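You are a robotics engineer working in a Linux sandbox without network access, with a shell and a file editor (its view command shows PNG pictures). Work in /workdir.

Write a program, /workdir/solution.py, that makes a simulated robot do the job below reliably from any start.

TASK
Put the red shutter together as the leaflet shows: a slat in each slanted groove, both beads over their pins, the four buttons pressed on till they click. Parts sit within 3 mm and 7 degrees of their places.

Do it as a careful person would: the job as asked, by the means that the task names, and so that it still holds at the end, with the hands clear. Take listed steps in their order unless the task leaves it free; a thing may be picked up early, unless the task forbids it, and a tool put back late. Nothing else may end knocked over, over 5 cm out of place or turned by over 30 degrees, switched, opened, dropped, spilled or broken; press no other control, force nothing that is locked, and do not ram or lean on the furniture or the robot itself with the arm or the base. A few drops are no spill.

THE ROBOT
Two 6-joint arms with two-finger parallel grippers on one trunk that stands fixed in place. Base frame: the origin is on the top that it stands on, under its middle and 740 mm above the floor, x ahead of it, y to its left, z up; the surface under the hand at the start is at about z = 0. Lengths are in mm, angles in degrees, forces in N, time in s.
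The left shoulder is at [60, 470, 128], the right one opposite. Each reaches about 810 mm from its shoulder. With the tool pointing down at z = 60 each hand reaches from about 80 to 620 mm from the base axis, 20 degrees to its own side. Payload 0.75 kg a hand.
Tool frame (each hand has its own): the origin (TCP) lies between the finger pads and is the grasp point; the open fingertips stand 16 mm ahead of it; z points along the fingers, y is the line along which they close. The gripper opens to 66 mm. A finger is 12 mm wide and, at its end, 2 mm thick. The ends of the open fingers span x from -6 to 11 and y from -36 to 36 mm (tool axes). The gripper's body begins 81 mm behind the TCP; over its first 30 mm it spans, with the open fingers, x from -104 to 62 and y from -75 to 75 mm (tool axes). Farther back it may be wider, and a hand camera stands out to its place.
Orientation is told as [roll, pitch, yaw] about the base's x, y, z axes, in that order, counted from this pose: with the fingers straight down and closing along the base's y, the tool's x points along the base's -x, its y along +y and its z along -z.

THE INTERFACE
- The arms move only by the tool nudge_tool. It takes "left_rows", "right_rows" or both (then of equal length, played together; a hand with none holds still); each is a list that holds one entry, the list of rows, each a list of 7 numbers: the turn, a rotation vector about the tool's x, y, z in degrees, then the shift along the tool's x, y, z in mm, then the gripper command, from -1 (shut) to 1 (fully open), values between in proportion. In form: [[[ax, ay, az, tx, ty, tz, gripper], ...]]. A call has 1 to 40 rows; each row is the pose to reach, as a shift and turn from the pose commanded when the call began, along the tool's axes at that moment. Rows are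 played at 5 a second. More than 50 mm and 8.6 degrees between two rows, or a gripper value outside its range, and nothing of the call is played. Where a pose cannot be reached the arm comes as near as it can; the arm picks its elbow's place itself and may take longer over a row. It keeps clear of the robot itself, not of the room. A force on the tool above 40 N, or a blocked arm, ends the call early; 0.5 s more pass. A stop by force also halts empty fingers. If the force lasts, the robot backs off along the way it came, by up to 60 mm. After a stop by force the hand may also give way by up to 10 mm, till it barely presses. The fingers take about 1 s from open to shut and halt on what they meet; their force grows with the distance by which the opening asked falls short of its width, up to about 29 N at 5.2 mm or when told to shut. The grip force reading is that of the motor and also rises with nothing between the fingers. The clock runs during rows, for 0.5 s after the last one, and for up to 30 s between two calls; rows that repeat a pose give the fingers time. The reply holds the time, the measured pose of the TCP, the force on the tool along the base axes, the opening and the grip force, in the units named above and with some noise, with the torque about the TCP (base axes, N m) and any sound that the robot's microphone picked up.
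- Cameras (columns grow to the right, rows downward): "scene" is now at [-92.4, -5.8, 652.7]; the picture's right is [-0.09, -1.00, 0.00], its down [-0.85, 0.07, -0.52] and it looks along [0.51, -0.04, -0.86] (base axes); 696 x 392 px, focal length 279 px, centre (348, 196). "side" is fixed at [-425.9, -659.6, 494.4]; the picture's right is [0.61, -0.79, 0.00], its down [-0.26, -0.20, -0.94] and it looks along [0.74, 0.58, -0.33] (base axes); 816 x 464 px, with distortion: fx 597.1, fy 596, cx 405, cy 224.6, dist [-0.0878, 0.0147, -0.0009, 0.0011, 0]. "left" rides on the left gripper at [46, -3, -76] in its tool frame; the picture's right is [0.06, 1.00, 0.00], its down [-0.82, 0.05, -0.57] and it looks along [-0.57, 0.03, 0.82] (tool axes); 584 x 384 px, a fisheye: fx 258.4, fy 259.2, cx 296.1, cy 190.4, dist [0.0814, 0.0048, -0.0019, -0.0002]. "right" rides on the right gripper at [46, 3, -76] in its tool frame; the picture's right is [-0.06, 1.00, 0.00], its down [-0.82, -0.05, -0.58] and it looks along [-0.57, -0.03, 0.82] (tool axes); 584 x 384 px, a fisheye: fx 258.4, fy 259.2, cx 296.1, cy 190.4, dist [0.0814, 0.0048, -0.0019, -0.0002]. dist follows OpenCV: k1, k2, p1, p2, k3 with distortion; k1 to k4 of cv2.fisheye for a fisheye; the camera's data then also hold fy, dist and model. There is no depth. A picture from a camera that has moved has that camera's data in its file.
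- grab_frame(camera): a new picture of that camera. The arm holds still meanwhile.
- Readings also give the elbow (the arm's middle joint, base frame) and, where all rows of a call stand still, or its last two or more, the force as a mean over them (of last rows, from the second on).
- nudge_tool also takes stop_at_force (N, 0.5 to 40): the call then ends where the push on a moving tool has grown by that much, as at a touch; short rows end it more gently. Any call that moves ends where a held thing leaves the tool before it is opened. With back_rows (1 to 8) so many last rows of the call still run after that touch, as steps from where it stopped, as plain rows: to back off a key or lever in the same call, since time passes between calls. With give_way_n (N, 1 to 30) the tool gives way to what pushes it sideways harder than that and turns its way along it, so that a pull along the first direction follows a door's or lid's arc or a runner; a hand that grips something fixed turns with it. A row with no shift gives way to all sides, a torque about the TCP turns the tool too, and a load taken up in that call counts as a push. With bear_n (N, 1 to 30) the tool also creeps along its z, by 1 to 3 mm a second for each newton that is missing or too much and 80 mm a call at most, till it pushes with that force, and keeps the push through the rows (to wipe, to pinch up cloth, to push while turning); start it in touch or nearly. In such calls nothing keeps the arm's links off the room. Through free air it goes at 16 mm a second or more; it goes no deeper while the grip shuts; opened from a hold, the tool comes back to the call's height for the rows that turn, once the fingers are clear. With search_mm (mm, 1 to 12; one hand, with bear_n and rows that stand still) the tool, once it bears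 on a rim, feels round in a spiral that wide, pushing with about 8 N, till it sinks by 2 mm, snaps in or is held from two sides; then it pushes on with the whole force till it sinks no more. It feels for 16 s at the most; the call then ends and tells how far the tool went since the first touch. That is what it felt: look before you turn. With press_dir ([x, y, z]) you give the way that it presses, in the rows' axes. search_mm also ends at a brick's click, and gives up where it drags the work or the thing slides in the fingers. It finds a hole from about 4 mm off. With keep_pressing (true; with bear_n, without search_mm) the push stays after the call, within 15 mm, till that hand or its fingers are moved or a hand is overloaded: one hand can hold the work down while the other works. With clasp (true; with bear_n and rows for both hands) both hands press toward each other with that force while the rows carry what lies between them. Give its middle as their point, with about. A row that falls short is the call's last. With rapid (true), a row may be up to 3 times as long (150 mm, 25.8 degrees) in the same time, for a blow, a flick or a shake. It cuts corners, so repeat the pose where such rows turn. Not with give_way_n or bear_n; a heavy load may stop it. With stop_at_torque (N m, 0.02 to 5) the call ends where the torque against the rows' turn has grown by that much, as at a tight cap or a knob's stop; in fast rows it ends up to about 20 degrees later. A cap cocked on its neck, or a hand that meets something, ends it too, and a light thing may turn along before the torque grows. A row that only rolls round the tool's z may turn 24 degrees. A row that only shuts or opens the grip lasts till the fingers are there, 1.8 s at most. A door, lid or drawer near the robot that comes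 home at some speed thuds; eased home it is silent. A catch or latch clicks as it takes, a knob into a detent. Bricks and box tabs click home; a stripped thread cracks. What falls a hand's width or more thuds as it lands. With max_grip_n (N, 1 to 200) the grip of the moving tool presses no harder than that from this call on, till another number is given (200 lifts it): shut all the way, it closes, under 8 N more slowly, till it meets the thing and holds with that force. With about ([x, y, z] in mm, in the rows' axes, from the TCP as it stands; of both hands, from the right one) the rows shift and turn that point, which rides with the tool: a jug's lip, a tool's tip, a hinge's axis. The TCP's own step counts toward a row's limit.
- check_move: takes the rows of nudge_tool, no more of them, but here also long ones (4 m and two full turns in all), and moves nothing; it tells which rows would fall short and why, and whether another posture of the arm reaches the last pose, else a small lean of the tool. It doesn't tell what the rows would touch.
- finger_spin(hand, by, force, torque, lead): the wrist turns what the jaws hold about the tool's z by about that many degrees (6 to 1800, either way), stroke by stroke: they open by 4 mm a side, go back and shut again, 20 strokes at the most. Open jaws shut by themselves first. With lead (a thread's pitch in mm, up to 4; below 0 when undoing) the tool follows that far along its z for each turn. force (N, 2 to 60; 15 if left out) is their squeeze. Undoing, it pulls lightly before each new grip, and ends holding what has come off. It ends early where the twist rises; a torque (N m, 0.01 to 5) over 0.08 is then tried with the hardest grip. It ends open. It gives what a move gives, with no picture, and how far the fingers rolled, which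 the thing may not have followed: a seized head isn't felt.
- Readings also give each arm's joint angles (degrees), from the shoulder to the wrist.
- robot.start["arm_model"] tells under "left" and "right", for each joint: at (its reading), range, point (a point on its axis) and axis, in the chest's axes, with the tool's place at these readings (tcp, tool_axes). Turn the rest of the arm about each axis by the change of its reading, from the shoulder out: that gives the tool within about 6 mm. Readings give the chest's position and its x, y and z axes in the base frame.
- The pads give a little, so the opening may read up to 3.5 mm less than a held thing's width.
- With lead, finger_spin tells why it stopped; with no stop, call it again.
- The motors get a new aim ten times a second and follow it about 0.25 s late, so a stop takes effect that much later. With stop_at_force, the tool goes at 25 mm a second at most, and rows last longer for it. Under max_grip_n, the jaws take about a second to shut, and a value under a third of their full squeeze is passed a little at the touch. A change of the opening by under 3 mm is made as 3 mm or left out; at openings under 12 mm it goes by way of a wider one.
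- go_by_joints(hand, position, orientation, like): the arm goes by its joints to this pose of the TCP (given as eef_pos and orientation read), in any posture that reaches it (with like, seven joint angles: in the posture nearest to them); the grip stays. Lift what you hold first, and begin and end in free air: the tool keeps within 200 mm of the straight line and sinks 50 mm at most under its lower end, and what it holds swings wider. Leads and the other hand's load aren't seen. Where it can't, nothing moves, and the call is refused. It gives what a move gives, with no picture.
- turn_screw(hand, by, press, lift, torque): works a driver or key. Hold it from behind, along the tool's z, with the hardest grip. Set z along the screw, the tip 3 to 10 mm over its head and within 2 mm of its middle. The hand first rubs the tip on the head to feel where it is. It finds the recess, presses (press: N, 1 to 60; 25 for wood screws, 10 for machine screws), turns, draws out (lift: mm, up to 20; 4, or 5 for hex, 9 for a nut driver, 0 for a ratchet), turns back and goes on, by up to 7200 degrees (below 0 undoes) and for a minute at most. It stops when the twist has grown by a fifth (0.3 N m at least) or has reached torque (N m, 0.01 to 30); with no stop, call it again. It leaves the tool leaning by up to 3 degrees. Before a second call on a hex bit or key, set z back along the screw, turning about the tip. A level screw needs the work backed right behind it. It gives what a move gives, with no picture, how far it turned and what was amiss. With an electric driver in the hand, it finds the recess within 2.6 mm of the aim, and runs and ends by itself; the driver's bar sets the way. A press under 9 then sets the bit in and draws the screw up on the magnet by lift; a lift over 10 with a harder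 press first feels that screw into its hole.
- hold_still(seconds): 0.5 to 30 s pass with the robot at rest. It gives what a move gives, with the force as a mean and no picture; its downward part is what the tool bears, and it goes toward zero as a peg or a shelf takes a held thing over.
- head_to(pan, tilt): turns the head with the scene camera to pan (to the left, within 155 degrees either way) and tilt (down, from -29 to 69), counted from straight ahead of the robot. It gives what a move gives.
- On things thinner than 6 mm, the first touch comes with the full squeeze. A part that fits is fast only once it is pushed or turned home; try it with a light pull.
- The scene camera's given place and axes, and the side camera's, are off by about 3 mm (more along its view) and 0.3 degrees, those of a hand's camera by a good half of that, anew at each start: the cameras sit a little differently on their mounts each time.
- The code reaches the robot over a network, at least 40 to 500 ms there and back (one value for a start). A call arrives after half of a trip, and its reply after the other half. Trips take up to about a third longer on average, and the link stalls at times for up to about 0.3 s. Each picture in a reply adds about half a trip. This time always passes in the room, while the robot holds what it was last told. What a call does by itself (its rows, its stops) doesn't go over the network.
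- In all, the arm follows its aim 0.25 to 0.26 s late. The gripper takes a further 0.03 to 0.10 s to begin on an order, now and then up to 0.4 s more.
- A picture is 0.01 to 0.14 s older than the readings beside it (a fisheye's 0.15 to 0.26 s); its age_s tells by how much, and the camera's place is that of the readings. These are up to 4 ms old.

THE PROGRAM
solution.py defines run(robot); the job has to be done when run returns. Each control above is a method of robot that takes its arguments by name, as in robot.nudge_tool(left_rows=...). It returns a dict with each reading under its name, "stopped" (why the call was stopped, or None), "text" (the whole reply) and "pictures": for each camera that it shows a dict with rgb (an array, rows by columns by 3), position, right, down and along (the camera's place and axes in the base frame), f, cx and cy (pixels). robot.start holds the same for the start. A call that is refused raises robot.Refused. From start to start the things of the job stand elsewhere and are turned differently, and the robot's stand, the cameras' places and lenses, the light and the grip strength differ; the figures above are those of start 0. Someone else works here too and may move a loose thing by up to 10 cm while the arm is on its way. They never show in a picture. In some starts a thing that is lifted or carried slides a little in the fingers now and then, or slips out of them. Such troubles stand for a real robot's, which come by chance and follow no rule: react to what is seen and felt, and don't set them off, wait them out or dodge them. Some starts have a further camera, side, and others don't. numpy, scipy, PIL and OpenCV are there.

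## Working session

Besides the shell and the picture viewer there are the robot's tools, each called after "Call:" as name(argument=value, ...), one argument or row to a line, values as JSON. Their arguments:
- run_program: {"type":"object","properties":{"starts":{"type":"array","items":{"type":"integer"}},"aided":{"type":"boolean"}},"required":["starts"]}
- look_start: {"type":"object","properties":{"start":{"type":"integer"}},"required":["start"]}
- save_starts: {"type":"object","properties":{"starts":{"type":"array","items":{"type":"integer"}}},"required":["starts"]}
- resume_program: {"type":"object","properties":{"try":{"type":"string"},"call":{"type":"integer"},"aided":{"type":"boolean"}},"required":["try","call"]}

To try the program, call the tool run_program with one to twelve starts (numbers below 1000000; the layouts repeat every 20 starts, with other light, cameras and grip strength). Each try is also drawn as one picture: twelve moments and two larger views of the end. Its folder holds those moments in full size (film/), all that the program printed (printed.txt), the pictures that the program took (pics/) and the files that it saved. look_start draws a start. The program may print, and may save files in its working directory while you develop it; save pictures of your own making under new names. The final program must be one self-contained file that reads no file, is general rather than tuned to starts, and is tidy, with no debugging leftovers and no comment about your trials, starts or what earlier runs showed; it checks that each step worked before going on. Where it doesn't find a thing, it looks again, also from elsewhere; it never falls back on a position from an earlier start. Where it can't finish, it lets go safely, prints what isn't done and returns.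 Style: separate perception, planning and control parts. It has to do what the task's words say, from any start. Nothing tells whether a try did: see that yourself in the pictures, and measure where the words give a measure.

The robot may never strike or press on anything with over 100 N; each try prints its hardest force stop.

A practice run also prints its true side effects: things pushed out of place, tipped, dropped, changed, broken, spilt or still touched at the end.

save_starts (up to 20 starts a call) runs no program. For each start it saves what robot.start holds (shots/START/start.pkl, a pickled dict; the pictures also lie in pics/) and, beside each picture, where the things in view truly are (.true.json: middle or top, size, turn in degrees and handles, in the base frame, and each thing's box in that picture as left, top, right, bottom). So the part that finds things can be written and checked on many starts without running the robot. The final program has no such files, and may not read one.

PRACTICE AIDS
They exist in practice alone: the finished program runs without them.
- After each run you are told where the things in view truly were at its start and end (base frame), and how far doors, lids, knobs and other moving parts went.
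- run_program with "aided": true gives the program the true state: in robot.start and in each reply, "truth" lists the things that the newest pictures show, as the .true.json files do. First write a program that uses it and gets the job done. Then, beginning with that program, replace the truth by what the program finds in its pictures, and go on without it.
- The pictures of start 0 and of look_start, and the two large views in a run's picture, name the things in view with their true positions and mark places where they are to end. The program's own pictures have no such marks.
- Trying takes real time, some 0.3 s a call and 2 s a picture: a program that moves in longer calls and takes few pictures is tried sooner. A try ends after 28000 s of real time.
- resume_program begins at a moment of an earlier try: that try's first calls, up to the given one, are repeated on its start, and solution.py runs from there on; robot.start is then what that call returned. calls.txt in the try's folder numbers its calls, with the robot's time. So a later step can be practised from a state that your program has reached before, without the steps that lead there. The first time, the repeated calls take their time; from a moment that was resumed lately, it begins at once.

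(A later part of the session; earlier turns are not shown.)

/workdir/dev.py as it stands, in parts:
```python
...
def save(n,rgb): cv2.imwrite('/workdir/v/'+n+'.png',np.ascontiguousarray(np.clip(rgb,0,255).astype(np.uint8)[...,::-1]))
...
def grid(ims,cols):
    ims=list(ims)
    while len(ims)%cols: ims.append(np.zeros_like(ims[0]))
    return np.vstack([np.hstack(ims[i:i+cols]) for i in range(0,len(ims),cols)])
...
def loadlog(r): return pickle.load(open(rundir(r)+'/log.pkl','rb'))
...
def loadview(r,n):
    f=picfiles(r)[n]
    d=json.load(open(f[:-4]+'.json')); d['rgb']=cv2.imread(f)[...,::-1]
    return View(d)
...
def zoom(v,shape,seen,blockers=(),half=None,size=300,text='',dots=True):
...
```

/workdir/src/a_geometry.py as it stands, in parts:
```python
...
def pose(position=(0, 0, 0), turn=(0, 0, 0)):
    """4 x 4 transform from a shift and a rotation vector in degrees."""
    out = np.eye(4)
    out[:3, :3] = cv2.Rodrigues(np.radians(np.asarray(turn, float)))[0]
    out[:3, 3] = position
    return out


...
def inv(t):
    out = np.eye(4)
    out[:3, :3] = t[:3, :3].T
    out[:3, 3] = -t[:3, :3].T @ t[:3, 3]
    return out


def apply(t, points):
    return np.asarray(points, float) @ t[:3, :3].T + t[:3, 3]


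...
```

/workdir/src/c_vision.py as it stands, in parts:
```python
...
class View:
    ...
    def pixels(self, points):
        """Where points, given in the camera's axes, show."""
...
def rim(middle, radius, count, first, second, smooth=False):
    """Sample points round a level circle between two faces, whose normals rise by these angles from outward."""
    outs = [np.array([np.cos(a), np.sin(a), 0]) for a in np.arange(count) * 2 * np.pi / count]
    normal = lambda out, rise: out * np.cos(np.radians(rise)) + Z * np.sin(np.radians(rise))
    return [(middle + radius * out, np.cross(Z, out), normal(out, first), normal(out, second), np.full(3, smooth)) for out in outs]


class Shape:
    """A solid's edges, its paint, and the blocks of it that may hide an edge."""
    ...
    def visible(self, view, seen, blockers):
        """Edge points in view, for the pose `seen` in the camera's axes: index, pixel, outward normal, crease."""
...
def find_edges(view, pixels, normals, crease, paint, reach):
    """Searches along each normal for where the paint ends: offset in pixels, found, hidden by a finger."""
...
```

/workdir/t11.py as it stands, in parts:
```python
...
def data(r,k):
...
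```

View /workdir/v/a.png

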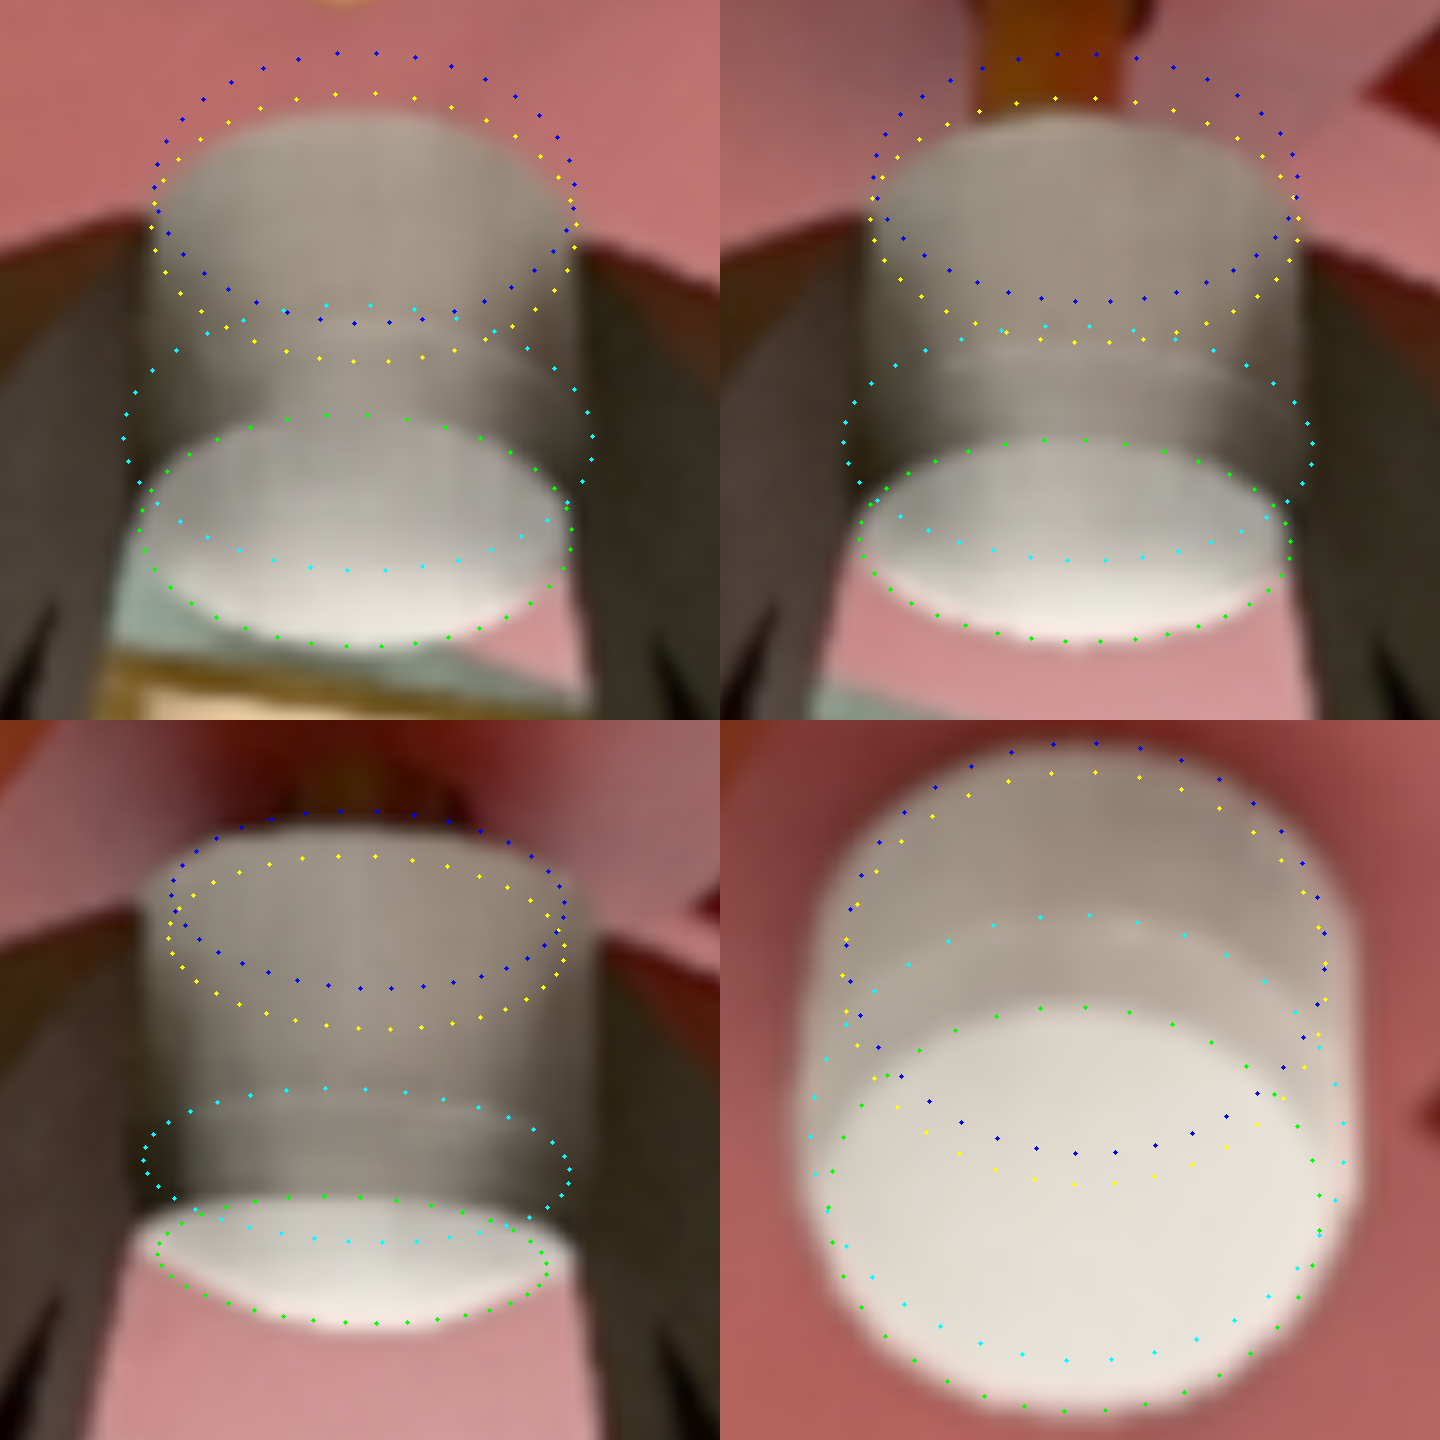

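```bash
cd /workdir; cat > t24.py <<'EOF'
from dev import *
from scipy.optimize import least_squares
def shape(p):
    rb,zs,rc,zc,zb=p
    return Shape([rim(Z*zc,rc,48,90,0), rim(Z*zs,rb,48,60,0,True), rim(Z*zb,rb,48,0,-90,True)],pale)
obs=[]
for r,ns in (('015_start8',(91,97,102,118,94,95,100,116,121,90,96,101,117)),('015_start9',(81,86,91,84,89,80,85,90))):
    L=loadlog(r)
    for n in ns:
        ls=[l for l in L if l[0]=='fit' and l[1]==n and l[3]=='BUTTON_SHAPE']
        if not ls: continue
        l=ls[0]; v=loadview(r,n); g=inv(l[12])@l[15]; g[:3,3]=l[9][:3,3] if n!=102 else g[:3,3]
        base=l[12]@g; table=base[2,3]<20
        if table: base=pose((*base[:2,3],8)); g=inv(l[12])@base
        obs.append([v,g,table,n,inv(l[12])@l[15]])
p=np.array([9,3,8,5.7,-8.])
for it,reach in enumerate((5,4,3,2,2,2)):
    S=shape(p); data=[]
    for v,g,table,n,_ in obs:
        idx,px,nr,cr=S.visible(v,g,()); off,found,hid=find_edges(v,px,nr,cr,S.paint,reach); data.append((idx[found],px[found]+nr[found]*off[found,None],nr[found]))
    def res(x):
        P=shape(np.r_[x[:4],-8]).points; out=[(x[:4]-[9,3,8,5.7])/[1,1,1,2]*.3]
        for i,((v,g,table,n,_),(idx,m,nr)) in enumerate(zip(obs,data)):
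            d=x[4+3*i:7+3*i]; out+= [((v.pixels(apply(g,P[idx]+d))-m)*nr).sum(1)/.3, [d[2]/(.01 if table else 5)]]
        return np.concatenate(out)
    s=least_squares(res,np.r_[p[:4],np.zeros(3*len(obs))],loss='soft_l1'); p[:4]=s.x[:4]
    for i,o in enumerate(obs): o[1]=o[1]@pose(s.x[4+3*i:7+3*i])
    print(p,np.median(np.abs(s.fun))*.3)
S=shape(p)
for o in obs: print(o[3],o[2],(inv(o[4])@o[1])[:3,3])
save('a',grid([zoom(o[0],S,o[1],size=260,text=str(o[3])) for o in obs],6))
EOF
python3 t24.py
```

```text
[ 8.61  4.43  8.02  6.08 -8.  ] 0.2439902816626729
[ 8.62  4.5   8.03  6.02 -8.  ] 0.24900716053981337
[ 8.56  5.06  8.03  6.29 -8.  ] 0.238226811095478
[ 8.55  5.21  8.03  6.39 -8.  ] 0.23937774046863353
[ 8.52  5.4   8.03  6.47 -8.  ] 0.24253201181821538
[ 8.51  5.44  8.02  6.49 -8.  ] 0.24332817079032507
91 False [ 1.48 -0.46  0.5 ]
97 False [-0.35  0.15  0.06]
102 False [ 4.24  0.09 -1.18]
118 False [1.24 0.06 0.05]
94 False [-0.77 -0.85  2.44]
95 False [-0.73 -0.79  1.04]
100 False [-1.05  0.81  1.74]
116 False [-2.27  0.93  3.26]
121 False [0.17 0.11 2.08]
90 True [-1.12  0.83  0.01]
96 True [ 1.32  0.17 -0.  ]
101 True [-0.71 -0.27 -0.01]
117 True [-0.22  0.6  -0.  ]
81 False [ 2.43 -0.36 -0.99]
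86 False [ 0.67  0.16 -0.87]
91 False [ 1.34 -0.35 -0.75]
84 False [-1.31 -0.53  2.03]
89 False [-1.48  0.26  2.18]
80 True [-0.22 -0.04 -0.  ]
85 True [-3.79  1.05 -0.  ]
90 True [-0.76 -0.42 -0.  ]
```

View /workdir/v/a.png

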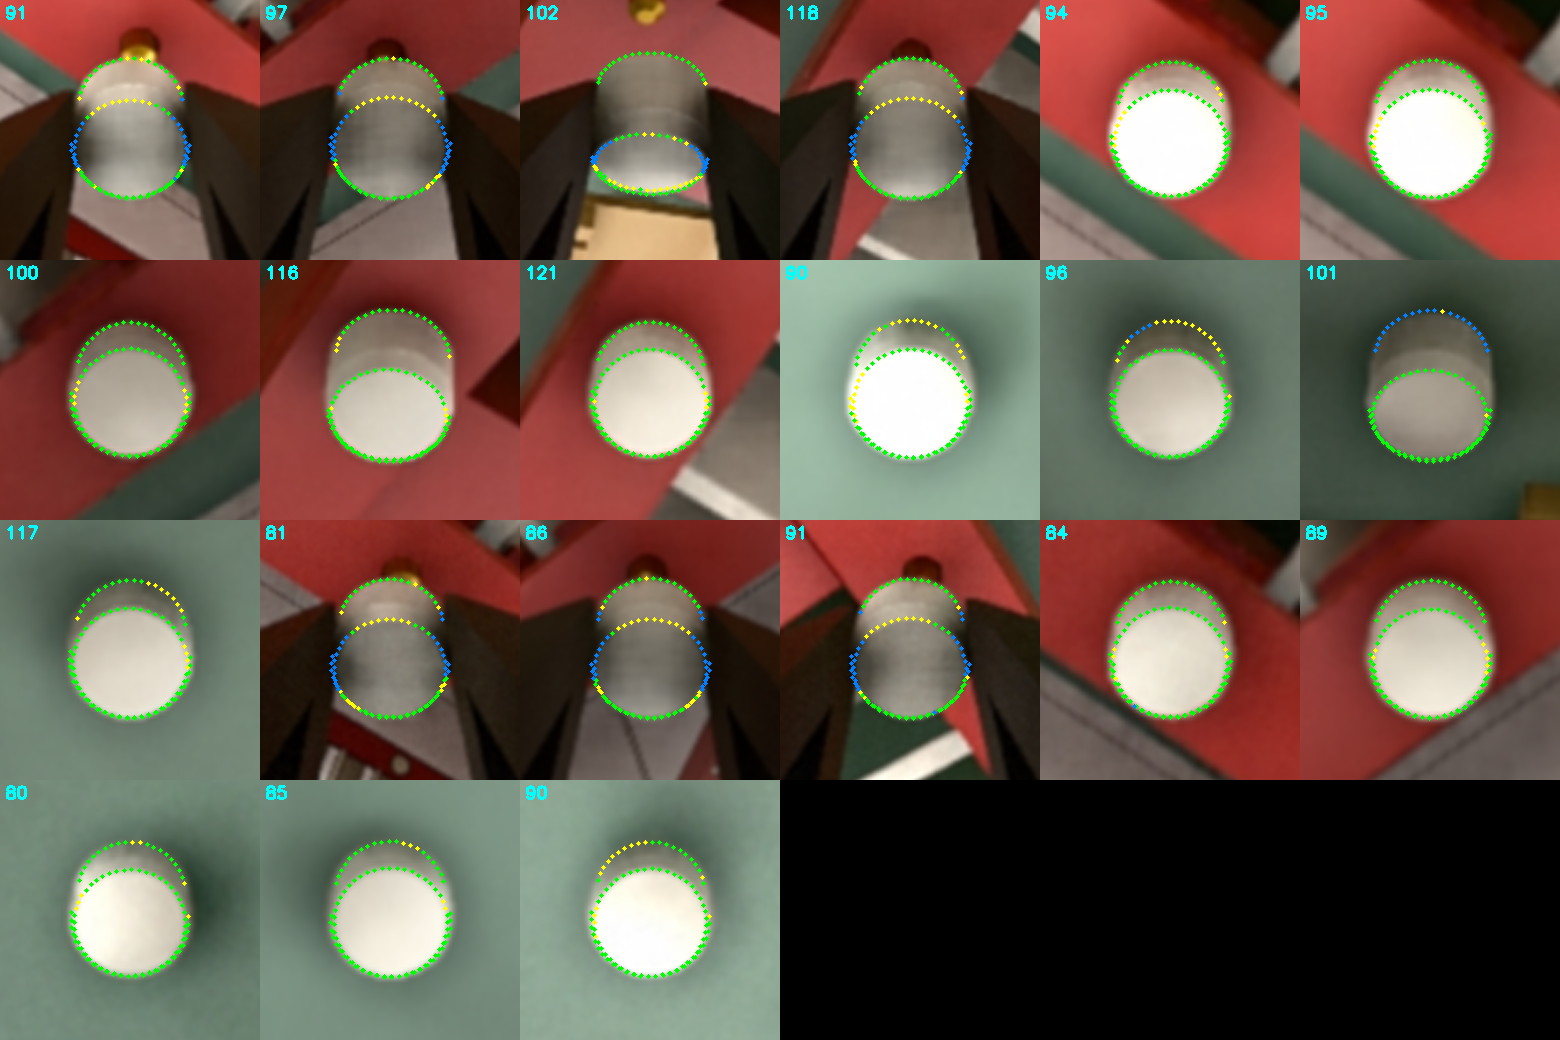

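```bash
cd /workdir; python3 -c "
from dev import *
L=loadlog('015_start8')
for l in L:
    if l[0]=='call' and 325<=l[1]<=333 and l[2]!='grab_frame': print(l[1],l[2],np.array(l[3].get('right_rows',[[0]])[0])[[0,-1]],l[4]['right_eef_pos'],l[4]['right_joint angles'])
"; sed -n 325,335p runs/015_start8/calls.txt;  head -86 runs/015_start8/printed.txt | cut -c1-150
```

```text
325 nudge_tool [[ 0.  0.  0.  0.  0.  0. -1.]
 [ 0.  0.  0.  0.  0.  0. -1.]] [478.0, -103.1, 128.6] [41.7, 45.8, 0.0, 37.7, -1.3, 96.1, -2.1]
326 nudge_tool [[  0.03  -1.55   0.16   0.93  -1.08 -14.65  -1.  ]
 [  0.05  -1.44  -0.31   1.28   0.    15.42  -1.  ]] [478.1, -103.8, 100.4] [41.7, 44.9, 0.0, 44.8, -1.4, 89.8, -2.0]
327 nudge_tool [[-0.02  0.88  0.34  0.05 -0.17  8.24 -1.  ]
 [-0.2   0.99  0.23  0.91 -1.71 15.09 -1.  ]] [478.2, -104.6, 92.9] [41.6, 44.9, 0.0, 46.2, -1.4, 88.5, -2.1]
328 nudge_tool [[ 0.15  2.57  0.05  4.03  2.45 21.22 -1.  ]
 [ 0.15  2.57  0.05  4.03  2.45 21.22 -1.  ]] [477.9, -104.9, 92.6] [41.6, 44.6, 0.0, 46.8, -1.4, 88.1, -2.1]
329 nudge_tool [[-0.04  0.76 -0.02  2.17  0.28  8.01 -1.  ]
 [-0.04  0.76 -0.02  2.17  0.28  8.01 -1.  ]] [477.7, -104.8, 92.4] [41.6, 44.3, 0.0, 47.4, -1.3, 87.5, -2.1]
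330 nudge_tool [[-0.05  0.76 -0.02  1.89  0.56  7.89 -1.  ]
 [-0.05  0.76 -0.02  1.89  0.56  7.89 -1.  ]] [477.7, -105.0, 91.5] [41.6, 44.2, 0.0, 47.7, -1.3, 87.1, -2.1]
332 nudge_tool [[  0.35  -4.3   -0.01  -7.95  -1.97 -31.57  -1.  ]
 [  0.43  -3.62  -0.19  -6.04  -2.55 -67.67  -1.  ]] [478.0, -105.7, 126.5] [41.6, 45.0, 0.0, 39.7, -1.6, 94.9, -2.0]
333 nudge_tool [[0. 0. 0. 0. 0. 0. 1.]
 [0. 0. 0. 0. 0. 0. 1.]] [478.1, -105.5, 128.1] [41.7, 45.6, 0.0, 38.2, -1.7, 96.1, -2.3]
325 755.8 s nudge_tool
326 757.9 s nudge_tool
327 760.0 s nudge_tool
328 761.3 s nudge_tool
329 762.4 s nudge_tool
330 763.5 s nudge_tool
331 765.5 s nudge_tool
332 767.4 s nudge_tool
333 767.5 s grab_frame
334 775.0 s nudge_tool
335 778.1 s nudge_tool
c31 p12 look slat [324. 361.  24.] lacking 4
c34 p13 look slat [ 438. -301.   24.] lacking 3
c36 p14 look slat [ 463. -364.   24.] lacking 1
c38 p15 look slat [ -71. -569.   24.] lacking 1
c40 p16 look slat [ 230. -583.   24.] lacking 1
c42 p17 look slat [ 539. -248.   24.] lacking 1
c44 p18 look slat [-149. -347.   24.] lacking 1
c46 p19 look bead [201. -99.  16.] lacking 0
c49 p20 look button [256. 180.   8.] lacking 2
c52 p21 look button [ 154. -318.    8.] lacking 1
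c55 p22 look button [130. 304.   8.] lacking 0
c55 p22 TAKE slat [ 438. -300.   24.] -> [   0. -108.   32.] right 0 t=177
   p24 held d [ 0.1 -0.5  0.1 -0.  -0.2 -0.3] 65/0.88 
   above [-0.3  0.1 46.6  0.   0.2 -0.3] right
   p25 stage [ 0.3 -0.1 30.7 -0.1 -0.6 -0.1] F [-5.9, -6.0, 0.8] d [-0.3  0.2  0.7 -0.  -0.7 -0.1] 62/0.90 
   p26 stage [ 0.5  0.2 21.2 -0.1 -0.2  0.1] F [-6.3, -6.1, 1.2] d [-0.1  0.1  0.2 -0.  -0.2 -0.1] 58/0.89 
   p27 seated [ 0.8 -0.1 -0.8  0.   0.4  0. ] 490/0.96 43/0.77
c76 p27 TAKE slat [ 460. -365.   25.] -> [  0. -76.  32.] right 0 t=216
   p29 held d [-0.2 -0.2  0.6 -0.   0.2 -0.4] 64/0.88 
   above [-0.2 -0.4 47.4 -0.2  0.2  0.3] right
   p30 stage [ 0.6  0.9 30.8  0.  -0.1  0.1] F [-2.3, -3.6, 2.8] d [-0.  -0.   0.4 -0.  -0.2  0. ] 64/0.87 
   p31 stage [ 0.6  0.5 21.7  0.1 -0.5  0. ] F [-4.7, -5.6, 1.2] d [-0.1  0.1  0.5 -0.  -0.3 -0.1] 63/0.87 
   p32 seated [ 0.2 -0.1 -0.9  0.   0.4 -0.1] 466/0.96 68/0.94
c92 p32 TAKE slat [ 427. -268.   24.] -> [  0. -43.  32.] right 0 t=246
   p34 held d [-0.2 -0.2  0.3 -0.   0.1 -0.4] 65/0.86 
   above [-0.2 -0.1 46.5 -0.1  0.1  0.3] right
   p35 stage [-0.5 -0.5 30.4 -0.1  0.  -0.2] F [-4.9, -5.9, 0.9] d [-0.1  0.   0.2 -0.  -0.1 -0. ] 67/0.89 
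   p36 stage [ 0.4 -0.6 21.7  0.  -0.6 -0.1] F [-5.4, -6.5, 0.7] d [-0.2  0.1  0.6 -0.  -0.5 -0.1] 62/0.91 
   p37 seated [ 0.4 -0.1 -0.3  0.   0.4 -0. ] 467/0.97 72/0.94
c108 p37 TAKE slat [325. 362.  24.] -> [  0. -10.  32.] left 0 t=275
c114 p38  PASS
   p39 held d [-0.  -0.  -0.5 -0.   0.2  0.1] 53/0.85 
   p40 offered [-0.5 -0.4  0.6  0.   0.1 -0.1] 85/0.99
   p41 held d [-0.2 -0.2  1.  -0.   0.1 -0.4] 66/0.91 
   above [ 0.2 -0.8 45.7 -0.1  0.1 -0.2] right
   p42 stage [ 0.5 -0.3 31.  -0.1 -0.5 -0.1] F [-4.3, -7.4, 0.9] d [-0.   0.   0.5 -0.  -0.4 -0. ] 63/0.85 
   p43 stage [ 0.4 -0.5 20.6  0.  -0.3 -0.1] F [-6.4, -8.6, 1.0] d [-0.1  0.   0.2 -0.  -0.2 -0.1] 60/0.91 
   p44 seated [ 0.7 -0.2  0.1  0.   0.5 -0. ] 439/0.96 72/0.97
c135 p44 TAKE slat [337. 394.  24.] -> [ 0. 23. 32.] left 0 t=340
c141 p45  PASS
   p46 held d [-0.2 -0.   0.2 -0.   0.1  0. ] 63/0.93 
   p47 offered [-0.7 -0.2  0.9 -0.   0.  -0.1] 85/0.99
   p48 held d [ 0.3 -0.2 -0.4 -0.  -0.3 -0.4] 67/0.92 
   above [-0.1  0.9 46.9  0.  -0.1 -0.1] right
   p49 stage [-0.2 -0.1 31.   0.1 -0.1  0.1] F [-6.1, -9.2, 0.8] d [ 0.1  0.1 -0.2 -0.   0.2 -0.1] 71/0.96 
   p50 stage [ 0.1 -0.2 21.   0.1 -0.6  0.1] F [-6.2, -8.3, 0.2] d [-0.2 -0.   0.9 -0.  -0.6  0. ] 55/0.86 
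   p51 seated [ 0.4 -0.5 -2.3 -0.5 -0.5 -0.1] 401/0.95 53/0.79
c162 p51 TAKE slat [313. 331.  24.] -> [ 0. 56. 32.] left 0 t=402
c168 p52  PASS
   p53 held d [ 0.1 -0.   0.2 -0.   0.4  0. ] 61/0.92 
   p54 offered [-0.4 -0.2  1.9  0.  -0.1 -0.1] 84/0.98
   p55 held d [ 1.4 -0.2  1.5 -0.   0.  -0.4] 70/0.96 
   above [-0.2  0.7 47.   0.2 -0.1 -0.1] right
   p56 stage [ 0.2  0.7 32.4  0.3 -1.1  0.2] F [-5.5, -9.9, -0.1] d [-0.2  0.1 -0.  -0.  -0.9 -0.1] 65/0.92 
   p57 stage [-0.5 -0.4 22.8  0.  -1.7  0.2] F [-7.0, -9.4, 0.1] d [ 0.   0.2 -0.9  0.  -1.6 -0.1] 65/0.89 
   p58 seated [ 0.1 -0.2 -0.9  0.   0.3 -0. ] 358/0.95 69/0.90
c191 p58 TAKE slat [349. 425.  24.] -> [ 0. 90. 32.] left 10 t=469
   p60 held d [ 3.   0.1 -0.9 -0.4 -1.   0.1] 51/0.75 
   above [-0.3  0.3 47.3  0.1  0.1 -0.2] left
   p61 stage [ 2.7 -0.5 36.9 -0.5 -3.1 -0.2] F [6.3, -13.8, 1.5] d [-5.1 -0.   0.3  0.1 -2.9  0.1] 56/0.80 
   MISS
   p62 held d [ 2.7  0.2  0.8 -0.2 -1.9  0.3] 54/0.79 
   above [-0.4 -0.3 46.7  0.  -0.   0.1] left
   p63 stage [ 0.2 -0.2 31.1 -0.1 -1.  -0.1] F [9.6, -16.0, 1.0] d [-0.4  0.2  1.1 -0.  -1.  -0.2] 54/0.79 
   p64 stage [ 0.8  0.  22.2 -0.1  0.   0.2] F [8.6, -14.9, -1.0] d [-1.2 -0.2  0.8 -0.1 -0.1 -0.4] 50/0.85 
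   p65 seated [ 0.4 -0.4 -2.   0.1 -0.  -0.1] 310/0.97 67/0.95
c218 p65 TAKE slat [362. 457.  24.] -> [  0. 122.  32.] left 0 t=522
   p67 held d [-0.3 -0.   0.9  0.  -0.5  0.1] 54/0.82 
   above [-0.2 -0.8 47.2 -0.  -0.  -0.2] left
   p68 stage [ 0.6 -0.6 30.3 -0.  -0.1 -0.1] F [9.5, -12.9, -0.7] d [-0.1 -0.   0.2  0.  -0.2  0. ] 50/0.83 
   p69 stage [ 0.  -0.5 22.  -0.  -0.3 -0.1] F [9.1, -12.9, -1.7] d [-0.   0.   0.2  0.  -0.1  0. ] 50/0.84 
   p70 seated [ 0.4 -0.4 -1.4  0.1 -0.  -0.1] 277/0.94 63/0.95
c238 p72 look slat [ 451. -332.   24.] lacking 0
c238 p72 TAKE slat [ 448. -333.   25.] -> [  0. 156.  32.] right 10 t=564
   p74 held d [ 2.  -0.1 -1.3  0.1  0.1 -0.5] 66/0.80 
   above [-1.4  0.5 48.1  0.2 -0.2 -0. ] right
   p75 stage [-2.5  0.8 31.9 -0.3 -0.4 -0.1] F [-6.0, -13.6, 3.0] d [ 0.9 -0.   0.5 -0.  -0.3 -0. ] 60/0.88 
Setback: a pose is out of reach.
c252 p75  PASS
   p76 stage [  -6.9  -66.1  244.6   36.1   62.3 -106.6] F [-6.4, -6.9, 0.1] d [ 2.   0.2 -2.3  0.1  0.7 -0.2] 64/0.80 
   p77 offered [-2.2  0.4  1.3 -0.3 -0.6 -0. ] 82/0.97
   p78 stage [ 0.9 -0.3 56.9  0.  -0.4 -0.3] F [-6.5, 9.8, -0.5] d [-1.   0.  -0.2  0.  -0.5  0.2] 62/0.90 
   above [-0.2 -0.1 47.7 -0.1 -0.1 -0.2] left
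   p79 stage [-0.5 -0.4 31.7  0.  -0.2 -0.1] F [8.4, -11.2, 0.1] d [-0.1  0.   0.1  0.  -0.1 -0. ] 45/0.87 
   p80 stage [-0.2  0.4 24.5 -0.1 -0.1 -0. ] F [5.6, -7.8, 0.5] d [-0.   0.   0.1 -0.  -0.1  0. ] 39/0.83 
   p81 seated [ 0.4 -0.8 -3.4 -1.  -1.3 -0.3] 244/0.94 43/0.88
```

```bash
cd /workdir; ls; wc -l src/*.py
```

```text
bak
base_dev.py
dev.py
exp1.py
exp10.py
exp2.py
exp3.py
exp4.py
exp5.py
exp6.py
exp7.py
exp8.py
exp9.py
geo.py
hooks.py
kin1.py
meas1.py
meas2.py
off.py
pics
plot.py
runs
sheet.py
shots
solution.py
src
start0
t1.py
t10.py
t11.py
t12.py
t13.py
t14.py
t15.py
t16.py
t17.py
t18.py
t19.py
t2.py
t20.py
t21.py
t22.py
t23.py
t24.py
t3.py
t4.py
t5.py
t6.py
t7.py
t8.py
t9.py
truth.py
v
    9 src/00_head.py
  119 src/a_geometry.py
   34 src/b_parts.py
  187 src/c_vision.py
   31 src/d_shapes.py
   94 src/d_x_search.py
  172 src/d_y_bench.py
  148 src/e_kinematics.py
  131 src/f_planning.py
  145 src/f_z_plans.py
  164 src/g_arm.py
  337 src/h_job.py
 1571 total
```

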